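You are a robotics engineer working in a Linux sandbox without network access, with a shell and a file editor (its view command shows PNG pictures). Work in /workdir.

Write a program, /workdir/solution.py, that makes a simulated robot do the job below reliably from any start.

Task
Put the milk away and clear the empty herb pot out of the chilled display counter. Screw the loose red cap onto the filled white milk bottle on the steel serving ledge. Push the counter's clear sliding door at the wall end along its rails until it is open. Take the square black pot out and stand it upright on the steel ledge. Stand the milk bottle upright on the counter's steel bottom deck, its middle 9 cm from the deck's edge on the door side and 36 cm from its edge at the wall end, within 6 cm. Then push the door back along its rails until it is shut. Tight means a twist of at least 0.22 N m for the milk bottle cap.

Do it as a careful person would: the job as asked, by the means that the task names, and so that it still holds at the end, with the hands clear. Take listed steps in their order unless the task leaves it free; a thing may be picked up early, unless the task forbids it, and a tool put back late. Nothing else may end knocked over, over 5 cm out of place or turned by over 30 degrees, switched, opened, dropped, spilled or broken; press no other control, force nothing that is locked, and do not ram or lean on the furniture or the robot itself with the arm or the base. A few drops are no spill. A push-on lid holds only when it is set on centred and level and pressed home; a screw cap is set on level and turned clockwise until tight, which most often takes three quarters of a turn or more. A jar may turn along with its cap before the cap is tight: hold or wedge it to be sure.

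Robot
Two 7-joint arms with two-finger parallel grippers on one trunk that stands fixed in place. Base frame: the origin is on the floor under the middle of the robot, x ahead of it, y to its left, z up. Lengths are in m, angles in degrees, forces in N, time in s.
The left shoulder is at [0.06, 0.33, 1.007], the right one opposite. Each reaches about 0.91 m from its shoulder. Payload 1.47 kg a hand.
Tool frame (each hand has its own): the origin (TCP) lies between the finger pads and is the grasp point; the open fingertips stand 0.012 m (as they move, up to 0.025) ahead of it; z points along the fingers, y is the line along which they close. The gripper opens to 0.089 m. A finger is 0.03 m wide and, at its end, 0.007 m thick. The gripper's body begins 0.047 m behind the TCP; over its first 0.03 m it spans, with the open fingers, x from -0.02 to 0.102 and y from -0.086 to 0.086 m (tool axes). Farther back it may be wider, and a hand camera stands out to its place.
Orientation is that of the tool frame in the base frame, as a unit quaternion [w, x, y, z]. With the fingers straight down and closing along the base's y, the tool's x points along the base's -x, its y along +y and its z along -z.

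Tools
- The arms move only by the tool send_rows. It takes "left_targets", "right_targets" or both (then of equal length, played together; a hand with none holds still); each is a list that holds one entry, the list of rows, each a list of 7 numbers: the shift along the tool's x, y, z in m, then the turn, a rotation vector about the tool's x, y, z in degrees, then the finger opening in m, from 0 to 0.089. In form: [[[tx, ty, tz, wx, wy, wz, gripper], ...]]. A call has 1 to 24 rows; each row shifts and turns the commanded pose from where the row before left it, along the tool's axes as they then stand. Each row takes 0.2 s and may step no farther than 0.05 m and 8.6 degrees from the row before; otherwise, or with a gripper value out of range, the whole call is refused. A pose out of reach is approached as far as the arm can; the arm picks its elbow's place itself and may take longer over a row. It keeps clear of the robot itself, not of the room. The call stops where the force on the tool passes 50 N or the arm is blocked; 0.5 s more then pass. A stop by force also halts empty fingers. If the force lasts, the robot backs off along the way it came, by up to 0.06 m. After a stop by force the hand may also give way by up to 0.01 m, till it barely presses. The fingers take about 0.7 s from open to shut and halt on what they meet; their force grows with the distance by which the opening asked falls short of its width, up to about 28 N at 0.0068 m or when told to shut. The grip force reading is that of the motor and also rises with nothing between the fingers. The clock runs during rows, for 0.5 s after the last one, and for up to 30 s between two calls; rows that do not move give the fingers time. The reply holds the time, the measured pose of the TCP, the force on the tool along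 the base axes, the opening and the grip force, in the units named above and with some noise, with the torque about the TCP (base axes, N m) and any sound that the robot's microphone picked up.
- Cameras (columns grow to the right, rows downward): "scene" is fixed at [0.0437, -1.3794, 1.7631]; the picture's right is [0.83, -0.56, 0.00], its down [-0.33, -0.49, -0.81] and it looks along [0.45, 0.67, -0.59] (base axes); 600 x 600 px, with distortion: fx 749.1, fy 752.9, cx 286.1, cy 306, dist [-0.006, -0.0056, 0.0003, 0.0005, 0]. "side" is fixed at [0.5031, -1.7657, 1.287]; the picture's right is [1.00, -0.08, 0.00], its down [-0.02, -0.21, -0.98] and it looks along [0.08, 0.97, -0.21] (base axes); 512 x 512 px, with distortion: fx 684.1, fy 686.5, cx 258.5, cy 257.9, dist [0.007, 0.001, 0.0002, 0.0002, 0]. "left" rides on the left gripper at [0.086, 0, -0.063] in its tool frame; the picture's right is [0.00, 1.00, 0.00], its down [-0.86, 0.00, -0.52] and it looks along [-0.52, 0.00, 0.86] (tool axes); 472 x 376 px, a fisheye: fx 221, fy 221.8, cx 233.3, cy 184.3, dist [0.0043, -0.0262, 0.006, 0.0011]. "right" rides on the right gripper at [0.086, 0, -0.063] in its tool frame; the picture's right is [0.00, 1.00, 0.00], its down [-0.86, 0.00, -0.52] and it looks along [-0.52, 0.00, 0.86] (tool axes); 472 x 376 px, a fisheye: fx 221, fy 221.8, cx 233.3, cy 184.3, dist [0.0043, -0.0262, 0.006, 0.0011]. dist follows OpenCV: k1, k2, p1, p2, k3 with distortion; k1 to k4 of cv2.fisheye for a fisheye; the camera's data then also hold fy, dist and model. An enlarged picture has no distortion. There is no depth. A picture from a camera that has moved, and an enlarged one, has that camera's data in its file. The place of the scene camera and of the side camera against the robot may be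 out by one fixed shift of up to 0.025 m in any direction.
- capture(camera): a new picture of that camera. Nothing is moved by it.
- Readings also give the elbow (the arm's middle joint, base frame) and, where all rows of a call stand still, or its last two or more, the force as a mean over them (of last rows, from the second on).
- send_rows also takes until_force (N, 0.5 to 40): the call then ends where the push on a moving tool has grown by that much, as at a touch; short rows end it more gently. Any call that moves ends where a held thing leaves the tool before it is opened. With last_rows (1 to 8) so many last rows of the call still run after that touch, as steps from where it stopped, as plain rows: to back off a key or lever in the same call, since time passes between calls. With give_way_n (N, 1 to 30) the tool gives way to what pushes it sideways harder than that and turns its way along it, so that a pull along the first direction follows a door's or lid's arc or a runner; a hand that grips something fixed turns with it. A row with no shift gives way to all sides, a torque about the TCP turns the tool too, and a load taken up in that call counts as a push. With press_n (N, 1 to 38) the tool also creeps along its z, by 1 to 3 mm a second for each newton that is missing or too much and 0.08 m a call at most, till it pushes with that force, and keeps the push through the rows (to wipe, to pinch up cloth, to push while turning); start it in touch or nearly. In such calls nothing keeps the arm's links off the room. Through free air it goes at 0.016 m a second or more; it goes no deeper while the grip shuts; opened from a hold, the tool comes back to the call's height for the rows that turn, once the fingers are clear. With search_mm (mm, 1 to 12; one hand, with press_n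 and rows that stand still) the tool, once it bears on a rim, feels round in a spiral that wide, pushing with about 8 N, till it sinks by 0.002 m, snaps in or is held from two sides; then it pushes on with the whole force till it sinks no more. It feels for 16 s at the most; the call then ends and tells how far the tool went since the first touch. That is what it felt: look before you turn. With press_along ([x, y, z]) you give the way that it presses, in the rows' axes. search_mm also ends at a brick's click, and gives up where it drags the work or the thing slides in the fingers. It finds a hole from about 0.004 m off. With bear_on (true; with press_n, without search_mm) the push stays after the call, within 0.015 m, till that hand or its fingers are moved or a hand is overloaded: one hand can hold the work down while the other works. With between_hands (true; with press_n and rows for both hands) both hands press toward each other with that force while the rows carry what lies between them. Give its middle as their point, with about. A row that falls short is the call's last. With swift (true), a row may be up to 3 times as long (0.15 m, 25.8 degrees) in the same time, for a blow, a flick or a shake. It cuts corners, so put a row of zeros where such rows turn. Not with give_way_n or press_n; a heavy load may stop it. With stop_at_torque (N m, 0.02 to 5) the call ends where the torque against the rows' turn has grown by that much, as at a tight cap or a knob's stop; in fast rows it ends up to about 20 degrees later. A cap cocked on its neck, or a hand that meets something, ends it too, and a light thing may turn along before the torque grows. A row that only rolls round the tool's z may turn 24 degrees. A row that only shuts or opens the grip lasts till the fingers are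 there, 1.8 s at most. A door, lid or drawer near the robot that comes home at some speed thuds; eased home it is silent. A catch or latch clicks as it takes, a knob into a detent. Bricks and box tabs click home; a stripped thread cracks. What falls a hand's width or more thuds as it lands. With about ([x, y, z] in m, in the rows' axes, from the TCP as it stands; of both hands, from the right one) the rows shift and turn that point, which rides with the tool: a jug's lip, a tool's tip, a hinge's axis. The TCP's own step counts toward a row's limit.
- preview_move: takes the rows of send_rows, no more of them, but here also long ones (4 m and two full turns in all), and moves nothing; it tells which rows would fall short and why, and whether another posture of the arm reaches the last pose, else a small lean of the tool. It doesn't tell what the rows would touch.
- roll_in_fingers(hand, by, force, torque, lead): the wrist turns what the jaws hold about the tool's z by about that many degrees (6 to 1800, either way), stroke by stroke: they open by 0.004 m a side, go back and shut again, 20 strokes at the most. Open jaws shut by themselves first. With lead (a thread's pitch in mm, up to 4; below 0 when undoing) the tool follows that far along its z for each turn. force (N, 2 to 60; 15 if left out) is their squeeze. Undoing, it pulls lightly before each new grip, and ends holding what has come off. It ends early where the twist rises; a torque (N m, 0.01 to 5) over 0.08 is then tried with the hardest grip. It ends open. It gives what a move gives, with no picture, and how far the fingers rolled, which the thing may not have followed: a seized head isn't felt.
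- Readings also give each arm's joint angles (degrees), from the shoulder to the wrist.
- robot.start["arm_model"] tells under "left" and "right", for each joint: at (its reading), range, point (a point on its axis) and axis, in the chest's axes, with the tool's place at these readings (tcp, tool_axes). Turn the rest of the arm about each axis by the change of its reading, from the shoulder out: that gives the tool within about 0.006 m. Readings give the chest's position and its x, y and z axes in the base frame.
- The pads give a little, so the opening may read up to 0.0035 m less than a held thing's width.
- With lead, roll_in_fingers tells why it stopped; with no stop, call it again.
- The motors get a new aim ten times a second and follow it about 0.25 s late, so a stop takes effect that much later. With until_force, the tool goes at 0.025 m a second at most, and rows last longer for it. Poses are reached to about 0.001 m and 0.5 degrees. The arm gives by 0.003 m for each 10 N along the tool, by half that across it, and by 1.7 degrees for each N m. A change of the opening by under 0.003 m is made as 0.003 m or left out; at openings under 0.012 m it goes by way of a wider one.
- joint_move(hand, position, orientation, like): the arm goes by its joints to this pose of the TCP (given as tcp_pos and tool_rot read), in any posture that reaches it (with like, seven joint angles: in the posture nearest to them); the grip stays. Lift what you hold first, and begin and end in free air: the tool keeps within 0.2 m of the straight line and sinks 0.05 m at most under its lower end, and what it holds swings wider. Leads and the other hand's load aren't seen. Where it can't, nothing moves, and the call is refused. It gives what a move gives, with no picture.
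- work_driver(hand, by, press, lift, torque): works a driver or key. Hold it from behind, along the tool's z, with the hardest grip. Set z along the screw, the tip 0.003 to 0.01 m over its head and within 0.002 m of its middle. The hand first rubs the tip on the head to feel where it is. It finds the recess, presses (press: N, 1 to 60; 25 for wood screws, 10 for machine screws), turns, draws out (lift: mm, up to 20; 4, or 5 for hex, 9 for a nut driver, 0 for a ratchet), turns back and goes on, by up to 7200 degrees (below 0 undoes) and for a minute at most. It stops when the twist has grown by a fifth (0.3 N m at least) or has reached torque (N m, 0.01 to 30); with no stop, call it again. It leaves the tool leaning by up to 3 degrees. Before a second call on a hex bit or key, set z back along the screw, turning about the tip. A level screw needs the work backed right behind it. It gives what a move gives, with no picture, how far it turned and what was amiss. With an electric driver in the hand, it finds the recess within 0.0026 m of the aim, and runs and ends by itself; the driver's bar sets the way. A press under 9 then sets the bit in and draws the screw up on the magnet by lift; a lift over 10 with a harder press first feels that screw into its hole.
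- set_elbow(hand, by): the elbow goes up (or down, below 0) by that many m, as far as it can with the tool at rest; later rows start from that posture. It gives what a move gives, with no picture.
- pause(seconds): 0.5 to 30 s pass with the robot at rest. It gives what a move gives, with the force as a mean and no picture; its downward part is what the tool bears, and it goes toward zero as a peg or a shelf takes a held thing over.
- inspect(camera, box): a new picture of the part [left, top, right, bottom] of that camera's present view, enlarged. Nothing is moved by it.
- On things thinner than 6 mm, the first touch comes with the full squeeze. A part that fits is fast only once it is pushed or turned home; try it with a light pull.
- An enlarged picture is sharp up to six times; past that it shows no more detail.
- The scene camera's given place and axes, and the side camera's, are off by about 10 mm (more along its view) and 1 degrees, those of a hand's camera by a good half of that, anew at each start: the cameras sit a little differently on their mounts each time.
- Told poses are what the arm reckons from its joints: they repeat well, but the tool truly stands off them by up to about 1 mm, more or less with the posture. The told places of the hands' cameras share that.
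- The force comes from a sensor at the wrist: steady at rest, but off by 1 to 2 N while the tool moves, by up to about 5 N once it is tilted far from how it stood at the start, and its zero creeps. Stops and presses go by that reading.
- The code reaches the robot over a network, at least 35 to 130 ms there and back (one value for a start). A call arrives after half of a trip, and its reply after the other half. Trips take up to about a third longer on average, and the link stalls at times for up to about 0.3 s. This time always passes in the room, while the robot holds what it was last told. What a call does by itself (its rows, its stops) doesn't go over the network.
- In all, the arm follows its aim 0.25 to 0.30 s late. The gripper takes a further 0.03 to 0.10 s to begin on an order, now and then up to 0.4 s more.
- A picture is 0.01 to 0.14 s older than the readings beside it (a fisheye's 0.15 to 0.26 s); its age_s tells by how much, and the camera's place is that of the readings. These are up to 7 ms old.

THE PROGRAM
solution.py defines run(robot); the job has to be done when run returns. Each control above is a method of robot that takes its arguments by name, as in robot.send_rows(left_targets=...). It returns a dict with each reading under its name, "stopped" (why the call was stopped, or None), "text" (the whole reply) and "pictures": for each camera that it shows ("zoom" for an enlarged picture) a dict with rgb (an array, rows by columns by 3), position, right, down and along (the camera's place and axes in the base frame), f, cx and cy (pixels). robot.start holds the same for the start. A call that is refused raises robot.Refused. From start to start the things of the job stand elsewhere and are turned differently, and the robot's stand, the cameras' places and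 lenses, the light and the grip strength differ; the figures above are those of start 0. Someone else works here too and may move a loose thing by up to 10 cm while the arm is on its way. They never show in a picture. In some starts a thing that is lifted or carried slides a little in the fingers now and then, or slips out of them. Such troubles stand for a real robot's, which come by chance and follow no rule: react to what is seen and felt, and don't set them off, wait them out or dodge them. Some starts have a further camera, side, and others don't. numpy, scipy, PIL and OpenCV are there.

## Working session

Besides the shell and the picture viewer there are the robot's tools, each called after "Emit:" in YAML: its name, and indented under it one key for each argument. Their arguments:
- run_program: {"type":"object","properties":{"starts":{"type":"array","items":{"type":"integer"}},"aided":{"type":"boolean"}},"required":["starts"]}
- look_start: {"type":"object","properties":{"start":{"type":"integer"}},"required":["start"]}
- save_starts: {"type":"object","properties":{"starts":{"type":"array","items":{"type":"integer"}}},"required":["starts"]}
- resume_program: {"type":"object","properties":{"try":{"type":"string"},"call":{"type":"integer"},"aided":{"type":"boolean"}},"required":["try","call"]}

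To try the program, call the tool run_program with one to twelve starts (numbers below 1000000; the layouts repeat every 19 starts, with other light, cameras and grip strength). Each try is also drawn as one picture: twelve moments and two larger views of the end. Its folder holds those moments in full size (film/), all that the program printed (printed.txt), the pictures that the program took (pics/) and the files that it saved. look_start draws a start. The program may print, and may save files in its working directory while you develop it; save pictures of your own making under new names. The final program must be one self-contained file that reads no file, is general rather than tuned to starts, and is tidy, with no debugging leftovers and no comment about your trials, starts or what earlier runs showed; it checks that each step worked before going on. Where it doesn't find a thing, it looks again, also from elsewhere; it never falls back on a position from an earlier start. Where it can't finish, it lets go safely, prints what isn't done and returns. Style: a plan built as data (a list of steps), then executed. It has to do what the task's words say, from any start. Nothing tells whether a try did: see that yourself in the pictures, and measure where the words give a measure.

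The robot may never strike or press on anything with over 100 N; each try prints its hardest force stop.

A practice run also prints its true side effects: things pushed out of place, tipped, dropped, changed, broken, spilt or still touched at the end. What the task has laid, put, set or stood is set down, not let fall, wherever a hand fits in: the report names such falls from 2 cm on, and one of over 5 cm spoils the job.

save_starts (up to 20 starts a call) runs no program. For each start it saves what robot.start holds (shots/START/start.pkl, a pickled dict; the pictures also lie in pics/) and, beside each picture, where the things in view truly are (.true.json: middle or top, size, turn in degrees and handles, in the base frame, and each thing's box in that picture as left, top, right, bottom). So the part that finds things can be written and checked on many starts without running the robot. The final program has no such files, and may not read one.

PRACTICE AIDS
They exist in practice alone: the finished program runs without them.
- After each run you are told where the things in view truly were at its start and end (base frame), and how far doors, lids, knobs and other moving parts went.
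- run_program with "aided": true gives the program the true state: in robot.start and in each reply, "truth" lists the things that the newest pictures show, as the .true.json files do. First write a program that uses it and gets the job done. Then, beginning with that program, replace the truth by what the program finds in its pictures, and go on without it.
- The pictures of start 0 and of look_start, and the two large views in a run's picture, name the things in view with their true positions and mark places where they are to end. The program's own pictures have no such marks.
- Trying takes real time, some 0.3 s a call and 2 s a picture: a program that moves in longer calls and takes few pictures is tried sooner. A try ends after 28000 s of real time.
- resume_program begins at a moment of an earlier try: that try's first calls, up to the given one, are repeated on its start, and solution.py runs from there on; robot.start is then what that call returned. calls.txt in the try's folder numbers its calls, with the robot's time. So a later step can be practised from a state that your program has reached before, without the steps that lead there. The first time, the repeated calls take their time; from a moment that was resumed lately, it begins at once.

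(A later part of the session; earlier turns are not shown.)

```bash
cd /workdir; ls -la dev dev/src dev/exp; wc -l dev/src/*; cat dev/build.py; cat dev/ed.py
```

```text
dev:
total 176
drwxr-xr-x 4 agent agent 4096 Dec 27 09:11 .
drwxr-xr-x 7 agent agent 4096 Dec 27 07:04 ..
-rw-r--r-- 1 agent agent 6843 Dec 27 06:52 base.py
-rw-r--r-- 1 agent agent  288 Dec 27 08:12 brief.sh
-rw-r--r-- 1 agent agent  558 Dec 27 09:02 build.py
-rw-r--r-- 1 agent agent 3189 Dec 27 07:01 cal.py
-rw-r--r-- 1 agent agent 2689 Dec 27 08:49 common.py
-rw-r--r-- 1 agent agent 1231 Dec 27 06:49 e1.py
-rw-r--r-- 1 agent agent 2201 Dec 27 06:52 e2.py
-rw-r--r-- 1 agent agent 2700 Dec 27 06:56 e3.py
-rw-r--r-- 1 agent agent  295 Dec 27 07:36 ed.py
-rw-r--r-- 1 agent agent 1050 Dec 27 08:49 ev.py
drwxr-xr-x 2 agent agent 4096 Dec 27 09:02 exp
-rw-r--r-- 1 agent agent 5042 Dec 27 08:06 fake.py
-rw-r--r-- 1 agent agent  944 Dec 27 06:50 mont.py
drwxr-xr-x 2 agent agent 4096 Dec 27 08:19 src
-rw-r--r-- 1 agent agent 1630 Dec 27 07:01 t1.py
-rw-r--r-- 1 agent agent 1548 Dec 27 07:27 t10.py
-rw-r--r-- 1 agent agent  662 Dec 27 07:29 t11.py
-rw-r--r-- 1 agent agent  409 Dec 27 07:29 t12.py
-rw-r--r-- 1 agent agent  974 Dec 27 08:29 t13.py
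-rw-r--r-- 1 agent agent  554 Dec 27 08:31 t14.py
-rw-r--r-- 1 agent agent 1413 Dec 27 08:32 t15.py
-rw-r--r-- 1 agent agent 1259 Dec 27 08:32 t16.py
-rw-r--r-- 1 agent agent  730 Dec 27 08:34 t17.py
-rw-r--r-- 1 agent agent  906 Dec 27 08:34 t18.py
-rw-r--r-- 1 agent agent 1005 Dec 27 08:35 t19.py
-rw-r--r-- 1 agent agent 2381 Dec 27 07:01 t2.py
-rw-r--r-- 1 agent agent  559 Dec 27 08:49 t20.py
-rw-r--r-- 1 agent agent  390 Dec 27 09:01 t21.py
-rw-r--r-- 1 agent agent  837 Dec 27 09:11 t22.py
-rw-r--r-- 1 agent agent 1702 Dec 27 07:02 t3.py
-rw-r--r-- 1 agent agent  860 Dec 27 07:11 t4.py
-rw-r--r-- 1 agent agent  566 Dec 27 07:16 t5.py
-rw-r--r-- 1 agent agent 1393 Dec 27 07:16 t6.py
-rw-r--r-- 1 agent agent 1074 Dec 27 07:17 t7.py
-rw-r--r-- 1 agent agent  385 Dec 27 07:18 t8.py
-rw-r--r-- 1 agent agent 2566 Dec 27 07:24 t9.py
-rw-r--r-- 1 agent agent 1863 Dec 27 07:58 why.py
-rw-r--r-- 1 agent agent  935 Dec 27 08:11 why2.py
-rw-r--r-- 1 agent agent  280 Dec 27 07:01 x0.npy
-rw-r--r-- 1 agent agent  176 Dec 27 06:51 x0left.npy

dev/exp:
total 12
drwxr-xr-x 2 agent agent 4096 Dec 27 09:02 .
drwxr-xr-x 4 agent agent 4096 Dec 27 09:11 ..
-rw-r--r-- 1 agent agent 1436 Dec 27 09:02 drop.py

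dev/src:
total 112
drwxr-xr-x 2 agent agent  4096 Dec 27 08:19 .
drwxr-xr-x 4 agent agent  4096 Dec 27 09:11 ..
-rw-r--r-- 1 agent agent  3984 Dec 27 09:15 a_head.py
-rw-r--r-- 1 agent agent  3411 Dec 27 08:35 a_log.py
-rw-r--r-- 1 agent agent  2932 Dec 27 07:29 b_view.py
-rw-r--r-- 1 agent agent 18829 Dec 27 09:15 c_find.py
-rw-r--r-- 1 agent agent  2712 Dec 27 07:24 d_arm.py
-rw-r--r-- 1 agent agent  9038 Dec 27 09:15 e_room.py
-rw-r--r-- 1 agent agent  4620 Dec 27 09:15 f_plan.py
-rw-r--r-- 1 agent agent  5446 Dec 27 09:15 g_body.py
-rw-r--r-- 1 agent agent 10571 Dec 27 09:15 h_routes.py
-rw-r--r-- 1 agent agent 14262 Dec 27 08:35 i_job.py
-rw-r--r-- 1 agent agent 11377 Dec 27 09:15 j_steps.py
  125 dev/src/a_head.py
   48 dev/src/a_log.py
   70 dev/src/b_view.py
  378 dev/src/c_find.py
   49 dev/src/d_arm.py
  175 dev/src/e_room.py
   84 dev/src/f_plan.py
  115 dev/src/g_body.py
  190 dev/src/h_routes.py
  277 dev/src/i_job.py
  265 dev/src/j_steps.py
 1776 total
import glob, sys, re
final = len(sys.argv) > 1 and sys.argv[1] == 'final'
files = [f for f in sorted(glob.glob('/workdir/dev/src/*.py')) if not (final and f.endswith('a_log.py'))]
if not final: files += [f'/workdir/dev/exp/{n}.py' for n in sys.argv[1:]]
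text = '\n\n\n'.join(open(f).read().strip('\n') for f in files) + '\n'
if final:
    text = ''.join(l for l in text.splitlines(True) if not re.match(r'\s*(LOG|TRACE)\(', l))
    text = text.replace(' as refusal:', ':')
open('/workdir/solution.py', 'w').write(text)
print(len(text.splitlines()), 'lines')
D='/workdir/dev/src/'
def sub(p, a, b, n=1):
    p=D+p; s=open(p).read(); assert a in s, (p, a); open(p,'w').write(s.replace(a,b) if n==0 else s.replace(a,b,n))
def cut(p, a, b, new):
    p=D+p; s=open(p).read(); i=s.index(a); j=s.index(b,i) if b else len(s); open(p,'w').write(s[:i]+new+s[j:])
```

```bash
cd /workdir/dev/src; cat a_head.py a_log.py b_*.py
```

```text
"""Cap the milk, take the herb pot out of the display counter and put the milk in.

The job is the list PLAN at the end of this file. Everything is located with the
two hand cameras, and every arm motion is first tried on a model of the arms and
the counter. Lengths are in metres; named angles are in degrees.
"""
import copy
import itertools
import math
from collections import namedtuple

import cv2
import numpy as np
from scipy.ndimage import map_coordinates, maximum_filter
from scipy.optimize import least_squares, minimize
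from scipy.sparse.csgraph import dijkstra
from scipy.spatial.transform import Rotation

HANDS = ("left", "right")
OTHER = {"left": "right", "right": "left"}
UP = np.array([0.0, 0.0, 1.0])
WIDE_OPEN = 0.089

# The counter's build, in its own frame: the origin lies on the floor under the
# ledge's front corner at the wall end, x runs into the counter, y toward the wall.
LEDGE_TOP, LEDGE_DEPTH, LEDGE_LENGTH, LEDGE_MIDDLE = 0.71, 0.14, 1.27, 0.065
RAIL_TOP, RAIL_BACK = 0.728, 0.17
DECK_TOP, DECK_FRONT, DECK_END = 0.68, 0.22, -0.045
SHELF_EDGES = ((0.320, 0.931), (0.396, 1.070))
DOOR_SLANT, DOOR_TRAVEL = 26.6, 0.54
DOOR_OUT = np.array([-math.cos(math.radians(DOOR_SLANT)), 0.0, math.sin(math.radians(DOOR_SLANT))])
DOOR_UP = np.array([DOOR_OUT[2], 0.0, -DOOR_OUT[0]])
DOOR_MIDDLE, DOOR_HALF_WIDTH = np.array([0.284, -0.322, 0.964]), 0.32
HANDLE_SHUT, HANDLE_THICKNESS = np.array([0.236, -0.055, 0.941]), 0.011
MILK_GOAL = np.array([DECK_FRONT + 0.09, DECK_END - 0.36])

# The loose things; heights count from a thing's foot.
CAP_RADIUS, CAP_HEIGHT = 0.021, 0.016
BOTTLE_RADIUS, BOTTLE_HEIGHT = 0.039, 0.23
COLLAR_RADIUS, COLLAR_HEIGHT = 0.021, 0.2147
SEATED_CAP_FOOT, TIGHT_CAP_FOOT = 0.2217, 0.218
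POT_HEIGHT, POT_HALF_TOP, POT_HALF_FOOT, POT_WALL, POT_CORNER = 0.15, 0.034, 0.0295, 0.0032, 0.015


class Trouble(Exception):
    """A step cannot be finished."""


# --------------------------------------------------------------------------- geometry

Pose = namedtuple("Pose", "p R")


def unit(v):
    return np.asarray(v, float) / np.linalg.norm(v, axis=-1, keepdims=True)


def turn(vector):
    return Rotation.from_rotvec(vector).as_matrix()


def turn_vector(R):
    return Rotation.from_matrix(R).as_rotvec()


def heading_of(direction):
    return math.degrees(math.atan2(direction[1], direction[0]))


def wrapped(angle, period=360):
    return (angle + period / 2) % period - period / 2


def spin(angle):
    return turn(math.radians(angle) * UP)


def aim(heading, pitch, camera_up=True):
    """Tool axes for fingers that point along a heading, dip by pitch and close level."""
    a, b = math.radians(heading), math.radians(pitch)
    z = np.array([math.cos(a) * math.cos(b), math.sin(a) * math.cos(b), -math.sin(b)])
    y = np.array([math.sin(a), -math.cos(a), 0.0]) * (1 if camera_up else -1)
    return np.column_stack([np.cross(y, z), y, z])


def shifted(pose, by):
    return Pose(pose.p + by, pose.R)


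def backed(pose, distance):
    return Pose(pose.p - distance * pose.R[:, 2], pose.R)


def steps(low, high, step):
    return np.arange(low, high + step / 2, step)


def at_height(point, z):
    return np.array([point[0], point[1], z])


def between(a, b, shares):
    """Poses at these shares of the way from a to b."""
    swing = turn_vector(a.R.T @ b.R)
    return [Pose(a.p + share * (b.p - a.p), a.R @ turn(share * swing)) for share in shares]


def apart(a, b):
    """Distance and angle between two poses."""
    return np.linalg.norm(b.p - a.p), math.degrees(np.linalg.norm(turn_vector(a.R.T @ b.R)))


class Frame:
    """An upright frame: where it stands on the floor and how it is turned."""

    def __init__(self, x, y, yaw):
        self.origin, self.yaw, self.R = np.array([x, y, 0.0]), float(yaw), spin(yaw)

    def to_base(self, local):
        return np.asarray(local, float) @ self.R.T + self.origin

    def to_local(self, points):
        return (np.asarray(points, float) - self.origin) @ self.R


import builtins as _b, re as _re
TRUTH = {}
TOFILE = True
_NAMES = {"cap": "milk bottle cap", "bottle": "milk bottle", "pot": "square herb pot"}
def _out(*a):
    if TOFILE:
        with open("log.txt", "a") as f: _b.print(*a, file=f)
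def print(*a, **k):
    _out(*a)
    if not str(a[0] if a else "").startswith("Done:"): _b.print(*a, **k)
def LOG(*a):
    if a: _out("   #", *a)
def TRACE(body, control, arguments, reply):
    for t in reply.get("truth", []) or []:
        old = TRUTH.get(t["name"])
        if old and t["name"] in _NAMES.values() and np.linalg.norm(np.subtract(old["centre"], t["centre"])) > 0.008:
            LOG("TRUE", t["name"], old["centre"], "->", t["centre"], "t", reply["time"])
        TRUTH[t["name"]] = t
    if control in ("capture", "inspect"): return
    hand = arguments.get("hand") or ("left" if "left_targets" in arguments else "right")
    opts = " ".join("%s=%s" % (k[:7], np.round(v, 2)) for k, v in arguments.items() if not k.endswith("targets") and k not in ("hand", "position", "orientation", "like"))
    n = len(arguments[hand + "_targets"][0]) if hand + "_targets" in arguments else 0
    q = np.array(reply[hand + "_joint angles"])
    more = " off-like %d" % np.abs(q - arguments["like"]).max() if "like" in arguments else ""
    odd = " | ".join(l for l in reply["text"].split("\n") if not l.startswith(("left", "right", "chest", "time")))
    odd = _re.sub(r"; the commanded pose[^|]*", "", odd).replace("the force on the tool changed by as much as was asked", "TOUCH").replace("the torque grew by the amount asked", "TORQUE").replace("stopped in ", "")
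    line = "     %.1f %s %s n%d %s p%s F%s T%s w%.4f q%s%s %s" % (reply["time"], hand[0], control[:5], n, opts, reply[hand + "_tcp_pos"], reply[hand + "_ft_force"], reply[hand + "_ft_torque"], reply[hand + "_width"], q.round().astype(int).tolist(), more, odd[:260])
    _out(line.replace(", ", " "))
def CHECK(thing):
    t = TRUTH.get(_NAMES[thing.kind.name])
    return "" if t is None else "err %s" % np.round((thing.foot - t["centre"])[:2] * 1000, 1)
def KEEP(view, guess, thing, share):
    import pickle
    t = TRUTH.get(_NAMES[thing.kind.name])
    if t is not None:
        d = dict(view.__dict__); d["rgb"] = cv2.imencode(".png", d["rgb"])[1]; d["told"] = tuple(d["told"])
        kind = [k for k in ("CAP", "OPEN_BOTTLE", "CAPPED_BOTTLE", "POT") if globals()[k] is thing.kind][0]
        with open("sights.pkl", "ab") as f: pickle.dump(dict(view=d, kind=kind, guess=(guess.foot, guess.yaw), found=(thing.foot, thing.yaw), share=share, true=t), f)
    return ()
def HELD(job, hand):
    import pickle
    if "truth" not in job.body.readings: return ()
    name = job.holds[hand].name
    TRUTH.pop(_NAMES[name], None)
    view = job.body.picture(hand); tool = job.body.pose(hand); t = TRUTH.get(_NAMES[name])
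    d = dict(view.__dict__); d["rgb"] = cv2.imencode(".png", d["rgb"])[1]; d["told"] = tuple(d["told"])
    with open("held.pkl", "ab") as f: pickle.dump(dict(view=d, name=name, tool=tuple(tool), true=t, way=[tuple(k) for k in job.holds[hand].way], thing=tuple(job.room.things[name])[1:], force=job.body.force(hand), torque=job.body.torque(hand), width=job.body.width(hand)), f)
    return ("HELD", name, "none") if t is None else ("HELD", name, np.round((t["centre"] - tool.p) @ tool.R * 1000).astype(int), "tilt", t["tilt"], "at", np.round(job.room.counter.to_local(t["centre"]), 3))
# --------------------------------------------------------------------------- pictures

def values_at(image, pixels):
    return map_coordinates(image, [pixels[..., 1], pixels[..., 0]], order=1, mode="nearest")


class View:
    """A picture with the camera that took it."""

    def __init__(self, picture, hand=None):
        self.rgb, self.hand = np.asarray(picture["rgb"]), hand
        self.told = Pose(np.asarray(picture["position"], float),
                         np.column_stack([picture[k] for k in ("right", "down", "along")]))
        self.p, self.R = self.told
        self.focal = np.array([picture["f"], picture.get("fy", picture["f"])])
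        self.centre = np.array([picture["cx"], picture["cy"]])
        self.fisheye = picture.get("model") == "fisheye"
        self.dist = picture["dist"] if self.fisheye else None
        self.size = np.array(self.rgb.shape[1::-1])

    def mounted(self, mount):
        """This view with its camera shifted and turned on its mount."""
        view = copy.copy(self)
        view.p, view.R = self.told.p + self.told.R @ mount[:3], self.told.R @ turn(mount[3:])
        return view

    def _bend(self, angle):
        k, a2 = self.dist, angle * angle
        return 1 + a2 * (k[0] + a2 * (k[1] + a2 * (k[2] + a2 * k[3])))

    def project(self, points):
        q = (np.asarray(points, float) - self.p) @ self.R
        side = np.hypot(q[..., 0], q[..., 1]) + 1e-9
        angle = np.minimum(np.arctan2(side, q[..., 2]), 1.5)
        radius = angle * self._bend(angle) if self.fisheye else np.tan(angle)
        return q[..., :2] * (radius / side)[..., None] * self.focal + self.centre

    def scale(self, point):
        """The size of a pixel at the point."""
        return np.linalg.norm(point - self.p) / self.focal[0]

    def shows(self, pixels):
        """Which pixels lie in the picture and are not hidden by the open gripper."""
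        inside = np.all((pixels > 2) & (pixels < self.size - 3), -1)
        if not self.fisheye:
            return inside
        u, v = np.moveaxis((pixels - self.centre) / self.focal, -1, 0)
        fingers = (v > 0.12) & (np.abs(u) > 0.36) & (np.abs(u) < 0.55 + 0.8 * v)
        return inside & (np.hypot(u, v) < 1.03) & (v < 0.56) & ~fingers

    def sample(self, image, points):
        """An image's values where the points fall, and whether they show."""
        pixels = self.project(points)
        return values_at(image, pixels), self.shows(pixels)

    def colours(self, blur=0.7):
        return np.moveaxis(cv2.GaussianBlur(self.rgb.astype(np.float32), (0, 0), blur), -1, 0)

    def brightness(self, blur=0.7):
        return np.log(self.colours(blur).mean(0) + 12)

    def redness(self, blur=0.7):
        r, g, b = self.colours(blur)
        return (r - np.maximum(g, b)) / (r + np.maximum(g, b) + 20)

    def greenness(self, blur=0.7):
        r, g, b = self.colours(blur)
        return (g - r) / (g + r + 20)
```

```bash
cd /workdir/dev/src; cat c_*.py
```

```text
# --------------------------------------------------------------------------- finding things

def counter_score(views, images, poses, gap):
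    """How well the ledge's bright outline and the shelves' green edges fit each pose."""
    along = np.linspace(-LEDGE_LENGTH + 0.02, -0.02, 60)
    across = np.linspace(0.015, LEDGE_DEPTH - 0.025, 12)
    rise = np.array([0.6, 0.0, 0.8]) * (gap + 0.004)

    def line(x, y, z):
        return np.stack(np.broadcast_arrays(x, y, z), -1)

    edges = [(line(0.0, along, LEDGE_TOP), np.array([gap, 0, 0]), 1.0),
             (line(across, 0.0, LEDGE_TOP), np.array([0, -gap, 0]), 0.5),
             (line(across, -LEDGE_LENGTH, LEDGE_TOP), np.array([0, gap, 0]), 0.2)]
    angle = np.radians(poses[:, 2:3])
    cos, sin = np.cos(angle), np.sin(angle)

    def look(view, image, local):
        x, y, z = local.T
        return view.sample(image, line(poses[:, :1] + cos * x - sin * y,
                                       poses[:, 1:2] + sin * x + cos * y, z))

    score = np.zeros(len(poses))
    for view, (bright, green) in zip(views, images):
        for points, inward, weight in edges:
            (a, seen), (b, also) = (look(view, bright, points + s * inward) for s in (1, -1))
            score += weight * np.mean(np.tanh((a - b) / 0.5) * (seen & also), 1)
        for x, z in SHELF_EDGES:
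            (a, seen), (b, _), (c, _) = (look(view, green, line(x, along, z) + s * rise)
                                         for s in (0, 1, -1))
            score += 1.5 * np.mean(np.tanh((a - (b + c) / 2) / 0.15) * seen, 1)
    return score / len(views)


def refine_counter(views, frame, gaps):
    """The best counter pose near the given one, and its score."""
    pose = np.array([*frame.origin[:2], frame.yaw])
    for gap in gaps:
        images = [(v.brightness(gap * 130), v.greenness(gap * 130)) for v in views]
        simplex = pose + np.vstack([np.zeros(3), np.diag([gap, gap, gap * 80])])
        best = minimize(lambda x: -counter_score(views, images, x[None], gap)[0], pose,
                        method="Nelder-Mead",
                        options={"initial_simplex": simplex, "xatol": 2e-3, "fatol": 1e-4})
        pose = best.x
    return Frame(*pose), -best.fun


def find_counter(views):
    """Search all places and turns in front of the robot for the counter."""
    gap = 0.016
    images = [(v.brightness(2.0), v.greenness(2.0)) for v in views]
    middle = np.mean([v.p for v in views], 0)

    def poses(yaw, distance, slide):
        yaw, distance, slide = (a.ravel() for a in np.meshgrid(yaw, distance, slide))
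        cos, sin = np.cos(np.radians(yaw)), np.sin(np.radians(yaw))
        return np.column_stack([middle[0] + cos * distance - sin * slide,
                                middle[1] + sin * distance + cos * slide, yaw])

    yaws, distances = np.arange(-90, 91, 2.0), np.arange(-0.15, 0.6, 0.01)
    rough = counter_score(views, images, poses(yaws, distances, LEDGE_LENGTH / 2), gap)
    rough = rough.reshape(len(distances), len(yaws))
    peaks = np.argwhere(rough == maximum_filter(rough, 7))
    found = []
    for i, j in sorted(peaks, key=lambda k: -rough[k[0], k[1]])[:3]:
        row = poses(yaws[j], distances[i], np.arange(-0.2, 1.4, 0.006))
        best = row[np.argmax(counter_score(views, images, row, gap))]
        found.append(refine_counter(views, Frame(*best), [0.012]))
    return max(found, key=lambda f: f[1])


def hoops(levels, squareness=2):
    """Vertices of level circles, or of rounded squares, given as (height, half width)."""
    angle = np.radians(np.arange(0, 360, 7.5))
    ring = np.column_stack([np.cos(angle), np.sin(angle)])
    ring /= np.linalg.norm(ring, squareness, axis=1, keepdims=True)
    return np.vstack([np.column_stack([ring * half, np.full(len(ring), height)]) for height, half in levels])


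def red_tone(view, blur):
    return view.redness(blur) / 0.25


def white_tone(view, blur):
    return view.brightness(blur) / 0.6


def black_tone(view, blur):
    return -white_tone(view, blur)


# A mark says that a tone is stronger at one (radius, height) of a standing thing than at
# another, at these angles round its axis; 0 is the side away from the camera.
Mark = namedtuple("Mark", "tone angles stronger weaker")
NEAR, FAR, SIDES = (120, 150, 180, 210, 240), (-60, -30, 0, 30, 60), (-90, 90)

# A part stands out by its tone; count is the number of places at which its outline is tried.
Part = namedtuple("Part", "tone vertices count")

# The first part is the one that a standing thing is measured by; share: how much of it has to show.
Kind = namedtuple("Kind", "name height share parts marks")

COLLAR = [(COLLAR_HEIGHT - 0.0006, COLLAR_RADIUS), (COLLAR_HEIGHT + 0.0006, COLLAR_RADIUS)]
CAP_LEVELS = [(0.0, CAP_RADIUS), (CAP_HEIGHT - 0.001, CAP_RADIUS), (CAP_HEIGHT, CAP_RADIUS - 0.001)]
SCREWED_CAP_LEVELS = [(height + TIGHT_CAP_FOOT, radius) for height, radius in CAP_LEVELS]
BOTTLE_BODY = Part(white_tone, hoops([(height, BOTTLE_RADIUS) for height in (0.0, 0.06, 0.11, 0.16)]
                                     + [(0.174, 0.035), (0.188, 0.027), (0.205, 0.019)]), 70)

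CAP = Kind("cap", CAP_HEIGHT, 0.48, [Part(red_tone, hoops(CAP_LEVELS), 48)],
           [Mark(red_tone, NEAR, (0.016, 0.008), (0.030, 0.0)),
            Mark(red_tone, FAR, (0.014, 0.016), (0.030, 0.016)),
            Mark(red_tone, SIDES, (0.016, 0.012), (0.028, 0.012))])
OPEN_BOTTLE = Kind("bottle", BOTTLE_HEIGHT, 0.33, [Part(red_tone, hoops(COLLAR), 30), BOTTLE_BODY],
                   [Mark(red_tone, NEAR, (0.020, 0.215), (0.024, 0.205)),
                    Mark(red_tone, NEAR, (0.020, 0.215), (0.016, 0.228)),
                    Mark(white_tone, NEAR, (0.029, 0.185), (0.004, 0.230))])
CAPPED_BOTTLE = Kind("bottle", BOTTLE_HEIGHT, 0.6, [Part(red_tone, hoops(COLLAR + SCREWED_CAP_LEVELS), 40), BOTTLE_BODY],
                     [Mark(red_tone, NEAR, (0.018, 0.224), (0.026, 0.2)),
                      Mark(red_tone, FAR, (0.014, 0.229), (0.028, 0.24)),
                      Mark(red_tone, SIDES, (0.016, 0.226), (0.028, 0.226)),
                      Mark(white_tone, NEAR, (0.029, 0.185), (0.016, 0.226))])
POT = Kind("pot", POT_HEIGHT, 0.5,
           [Part(black_tone, hoops([(0.0, POT_HALF_FOOT), (POT_HEIGHT, POT_HALF_TOP)], 5), 60),
            Part(black_tone, hoops([(POT_HEIGHT, POT_HALF_TOP - POT_WALL)], 5), 36)],
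           [Mark(black_tone, (side,), (0.024, height), (0.048, height)) for side in SIDES for height in (0.03, 0.12)]
           + [Mark(black_tone, (160, 180, 200), (0.022, 0.005), (0.048, 0.0)),
              Mark(black_tone, (-20, 0, 20), (0.02, 0.145), (0.05, 0.155))])


class Thing(namedtuple("Thing", "kind foot R")):
    """A thing as last seen: the middle of its foot, and its axes."""

    def points(self, vertices=None):
        return (self.kind.parts[0].vertices if vertices is None else vertices) @ self.R.T + self.foot

    def turned(self, R, pivot):
        return Thing(self.kind, pivot + R @ (self.foot - pivot), R @ self.R)

    def shifted(self, by):
        return self._replace(foot=self.foot + by)

    @property
    def axis(self):
        return self.R[:, 2]

    @property
    def yaw(self):
        return heading_of(self.R[:, 0])

    @property
    def tilt(self):
        return math.degrees(math.acos(np.clip(self.axis[2], -1, 1)))

    @property
    def middle(self):
        return self.foot + self.axis * self.kind.height / 2

    @property
    def place(self):
        """The point under its middle, as low as its lowest part."""
        return at_height(self.middle, min(self.points(part.vertices)[:, 2].min() for part in self.kind.parts))


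def resting(kind, place, R=np.eye(3)):
    thing = Thing(kind, np.zeros(3), R)
    return thing.shifted(place - thing.place)


def lying(heading):
    """The axes of a thing that lies with its top toward the heading."""
    return spin(heading) @ turn([0.0, math.pi / 2, 0.0])


def peaks(score, size):
    return [tuple(index) for index in np.argwhere((score == maximum_filter(score, size)) & (score > 0.25))]


def spot(view, kind, places):
    """The places, of a grid, where the marks of the standing thing show well: (score, thing)."""
    images = {tone: tone(view, 0.7) for tone in {mark.tone for mark in kind.marks}}
    away = np.arctan2(places[..., 1] - view.p[1], places[..., 0] - view.p[0])
    contrasts = []
    for mark in kind.marks:
        angle = away[..., None] + np.radians(mark.angles)
        outward = np.stack([np.cos(angle), np.sin(angle), 0 * angle], -1)
        (strong, seen), (weak, also) = (view.sample(images[mark.tone], places[:, :, None] + r * outward + h * UP)
                                        for r, h in (mark.stronger, mark.weaker))
        contrasts.append((np.tanh(strong - weak) * (seen & also)).mean(-1))
    score = cv2.GaussianBlur(np.min(contrasts, 0) + 0.5 * np.mean(contrasts, 0), (0, 0), 0.7)
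    LOG("spot", kind.name, np.round(sorted((score[index] for index in peaks(score, 15)), reverse=True)[:4], 2))
    return [(score[index], resting(kind, places[index])) for index in peaks(score, 15)]


def spot_lying(view, kind, places):
    """The places, of a grid, where the sides and ends of the lying thing show well: (score, thing)."""
    places, headings = places[::2, ::2], range(0, 360, 12)
    parts = [(part.tone(view, 0.7), part.vertices[:, 0].max(), part.vertices[:, 2].min(), part.vertices[:, 2].max())
             for part in kind.parts if np.ptp(part.vertices[:, 2])]
    scores = []
    for heading in headings:
        thing = resting(kind, np.zeros(3), lying(heading))
        aside = unit(np.cross(thing.axis, places + thing.middle - view.p))
        contrasts = []
        for image, radius, low, high in parts:
            sides = [(low + share * (high - low), side * 0.7 * radius * aside, side * (radius + 0.01) * aside)
                     for share in (0.2, 0.7) for side in (1, -1)]
            ends = [(end, -side * 0.005 * thing.axis, side * (0.6 * radius + 0.004) * thing.axis)
                    for end, side in ((low, -1), (high, 1))]
            for height, *offsets in sides + ends:
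                (strong, seen), (weak, also) = (view.sample(image, places + thing.foot + height * thing.axis + offset)
                                                for offset in offsets)
                contrasts.append(np.tanh(strong - weak) * (seen & also))
        scores.append(np.mean(contrasts, 0) + 0.3 * np.min(contrasts, 0))
    score, best = np.max(scores, 0), np.argmax(scores, 0)
    LOG("spot lying", kind.name, np.round(sorted((score[index] for index in peaks(score, 9)), reverse=True)[:4], 2))
    return [(score[index], resting(kind, places[index], lying(headings[best[index]]))) for index in peaks(score, 9)]


Edges = namedtuple("Edges", "pixels normals scale")
OUTLINE_POINTS = 90


def outline(view, points, count):
    """Places evenly spaced round the outline of the points, and the ways out of it in the picture."""
    pixels = view.project(points)
    hull = cv2.convexHull(pixels.astype(np.float32), returnPoints=False)[:, 0]
    following = np.roll(hull, -1)
    sides = pixels[following] - pixels[hull]
    lengths = np.linalg.norm(sides, axis=1)
    ends = np.cumsum(lengths)
    walk = (np.arange(count) + 0.5) * ends[-1] / count
    k = np.searchsorted(ends, walk)
    share = ((ends[k] - walk) / lengths[k])[:, None]
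    normals = unit(sides[k] @ [[0, -1], [1, 0]])
    normals *= np.sign(np.sum(normals * (pixels[hull[k]] - pixels.mean(0)), 1))[:, None]
    return share * points[hull[k]] + (1 - share) * points[following[k]], normals


def trace(view, image, points, reach):
    """Edges in the picture that lie within reach of the outline of these points."""
    scale = view.scale(points.mean(0))
    places, normals = outline(view, points, OUTLINE_POINTS)
    base, span = view.project(places), max(reach / scale, 3) + 2
    across = steps(-span, span, 0.25)
    values = values_at(image, base[:, None] + across[:, None] * normals[:, None])
    drop = values[:, :-16] - values[:, 16:]
    best = np.argmax(drop * (1 - 0.3 * np.abs(across[8:-8]) / span), 1)
    rows = np.arange(OUTLINE_POINTS)
    slope = np.maximum(-np.diff(values[rows[:, None], best[:, None] + np.arange(17)]), 0) + 1e-9
    offset = across[best] + slope @ (np.arange(16) * 0.25 + 0.125) / slope.sum(1)
    pixels = base + offset[:, None] * normals
    keep = (drop[rows, best] > 0.3) & view.shows(pixels)
    return Edges(pixels[keep], normals[keep], scale)


def misfit(view, points, edges):
    """How far, in millimetres, each edge lies outside the outline of these points."""
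    support = (view.project(points) @ edges.normals.T).max(0)
    return (np.sum(edges.pixels * edges.normals, 1) - support) * edges.scale * 1000


def softened(errors, scale):
    """The errors, with those far beyond the scale counting for little."""
    return np.sign(errors) * scale * np.sqrt(np.log1p((errors / scale) ** 2))


def measure_red(view, guess, reach, height_doubt=0.002):
    """Fit a cap or collar to its red outline; gives the thing, its edges and the share that fits."""
    image, points, x = red_tone(view, 1.0), guess.points(), np.zeros(3)
    doubt = np.array([reach, reach, height_doubt])
    for span in (reach, reach / 2, reach / 4, 0.003, 0.002):
        edges = trace(view, image, points + x, span)
        if len(edges.pixels) < 12:
            return guess, edges, 0.0
        x = least_squares(lambda y: np.append(softened(misfit(view, points + y, edges), span * 200), 1.5 * y / doubt),
                          x, x_scale=0.01, max_nfev=15).x
    good = np.abs(misfit(view, points + x, edges)) < max(0.8, 1500 * edges.scale)
    return guess.shifted(x), Edges(edges.pixels[good], edges.normals[good], edges.scale), good.sum() / OUTLINE_POINTS


def tones(view, kind):
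    return [part.tone(view, 1.0) for part in kind.parts]


def shape_scores(view, images, thing, shifts=np.zeros((1, 3)), gap=0.0012):
    """For each shift of the thing, how well the outlines of its parts show."""
    contrasts = []
    for part, image in zip(thing.kind.parts, images):
        points = thing.points(part.vertices)
        if np.ptp(part.vertices[:, 2]) or (view.p - points[0]) @ thing.axis > 0:
            places, normals = outline(view, points, part.count)
            pixels = view.project(places + shifts[:, None])
            step = normals * max(1.0, gap / view.scale(points.mean(0)))
            contrast = values_at(image, pixels - step) - values_at(image, pixels + step)
            contrasts.append(np.tanh(contrast / 0.4) * view.shows(pixels))
    return np.hstack(contrasts).mean(1)


def fit_shape(view, guess, pivot, turns, slides):
    """Fit a thing to its outlines, by turns (axis, angles) and slides (way, lengths); gives it and its score."""
    def turned(angles):
        thing = guess
        for (axis, _), angle in zip(turns, angles):
            thing = thing.turned(turn(math.radians(angle) * axis), pivot)
        return thing

    def moved(x):
        return turned(x[len(slides):]).shifted(x[:len(slides)] @ ways / 1000)

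    images, ways = tones(view, guess.kind), np.array([way for way, _ in slides])
    angles, lengths = (np.array(list(itertools.product(*(values for _, values in moves)))) for moves in (turns, slides))
    scores = np.array([shape_scores(view, images, turned(row), lengths @ ways, 0.0024) for row in angles])
    best_turn, best_slide = np.unravel_index(scores.argmax(), scores.shape)
    start = np.append(lengths[best_slide] * 1000, angles[best_turn])
    simplex = start + np.vstack([0 * start, np.diag([1.5] * len(slides) + [3.0] * len(turns))])
    found = minimize(lambda x: -shape_scores(view, images, moved(x))[0], start, method="Nelder-Mead",
                     options={"initial_simplex": simplex, "xatol": 0.2, "fatol": 2e-3})
    return moved(found.x), -found.fun


def measure_resting(view, guess, reach):
    """Fit the standing pot, or a thing that lies on its side."""
    slides = [(way, steps(-reach, reach, 0.002)) for way in np.eye(3)[:2]]
    most = 18 if guess.tilt > 45 and guess.kind is not CAP else 42
    return fit_shape(view, guess, guess.middle, [(UP, steps(-most, most, 6))], slides)


def measure_held(view, guess, tool):
    """Fit a thing that may have slid down between the fingers, swung on them or twisted."""
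    closing = tool.R[:, 1]
    turns = [(guess.axis, steps(-12, 12, 12))] * (guess.kind is POT) + [(closing, steps(-42, 42, 7))]
    slides = [(UP, steps(-0.045, 0.009, 0.003)), (np.cross(closing, UP), steps(-0.012, 0.012, 0.003))]
    return fit_shape(view, guess, tool.p, turns, slides)


def right_way_round(view, cap):
    """The cap, turned end over end if the end that faces the camera is not what it should be."""
    shows_top = (view.p - cap.middle) @ cap.axis > 0
    image = np.log(view.colours()[0] + 12)
    rim, inside = ([view.sample(image, cap.points(hoops([(CAP_HEIGHT * shows_top, radius)])))[0] for radius in radii]
                   for radii in (steps(0.019, 0.0205, 0.0005), steps(0.015, 0.018, 0.0005)))
    hollowness = np.median(np.max(rim, 0) - np.min(inside, 0))
    LOG("hollow", round(hollowness, 2))
    return cap.turned(turn(math.pi * cap.R[:, 1]), cap.middle) if (hollowness > 0.2) == shows_top else cap


def calibrate(sightings, mounts):
    """The cameras' mounts that make the sightings (view, thing, edges) agree, and the things as last seen."""
    places, numbered, latest = [], [], {}
    for view, thing, edges in sightings:
        name = thing.kind.name
        if name not in latest or np.linalg.norm(places[latest[name]].foot - thing.foot) > 0.035:
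            latest[name] = len(places)
            places.append(thing)
        numbered.append((view, latest[name], edges))
    likely = np.tile(np.repeat([0.006, 0.012], 3), 2)

    def placed(x, number):
        return places[number].shifted([*x[12 + 2 * number:14 + 2 * number], 0.0])

    def errors(x):
        return [misfit(view.mounted(x[:6] if view.hand == "left" else x[6:12]), placed(x, number).points(), edges)
                for view, number, edges in numbered]

    def residuals(x):
        return np.concatenate([e / math.sqrt(len(e) / 4) for e in errors(x)] + [0.4 * x[:12] / likely])

    x = np.concatenate([mounts["left"], mounts["right"], np.zeros(2 * len(places))])
    while all(sum(view.hand == hand for view, _, _ in numbered) >= 3 for hand in HANDS):
        x = least_squares(residuals, x, x_scale=0.01).x
        spread = [np.sqrt(np.mean(e * e)) for e in errors(x)]
        LOG("calibration", np.round(spread, 2))
        if max(spread) < 1.2:
            return {"left": x[:6], "right": x[6:12]}, {name: placed(x, number) for name, number in latest.items()}
        del numbered[np.argmax(spread)]
    raise Trouble("the pictures of the cap and the bottle do not agree")
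```

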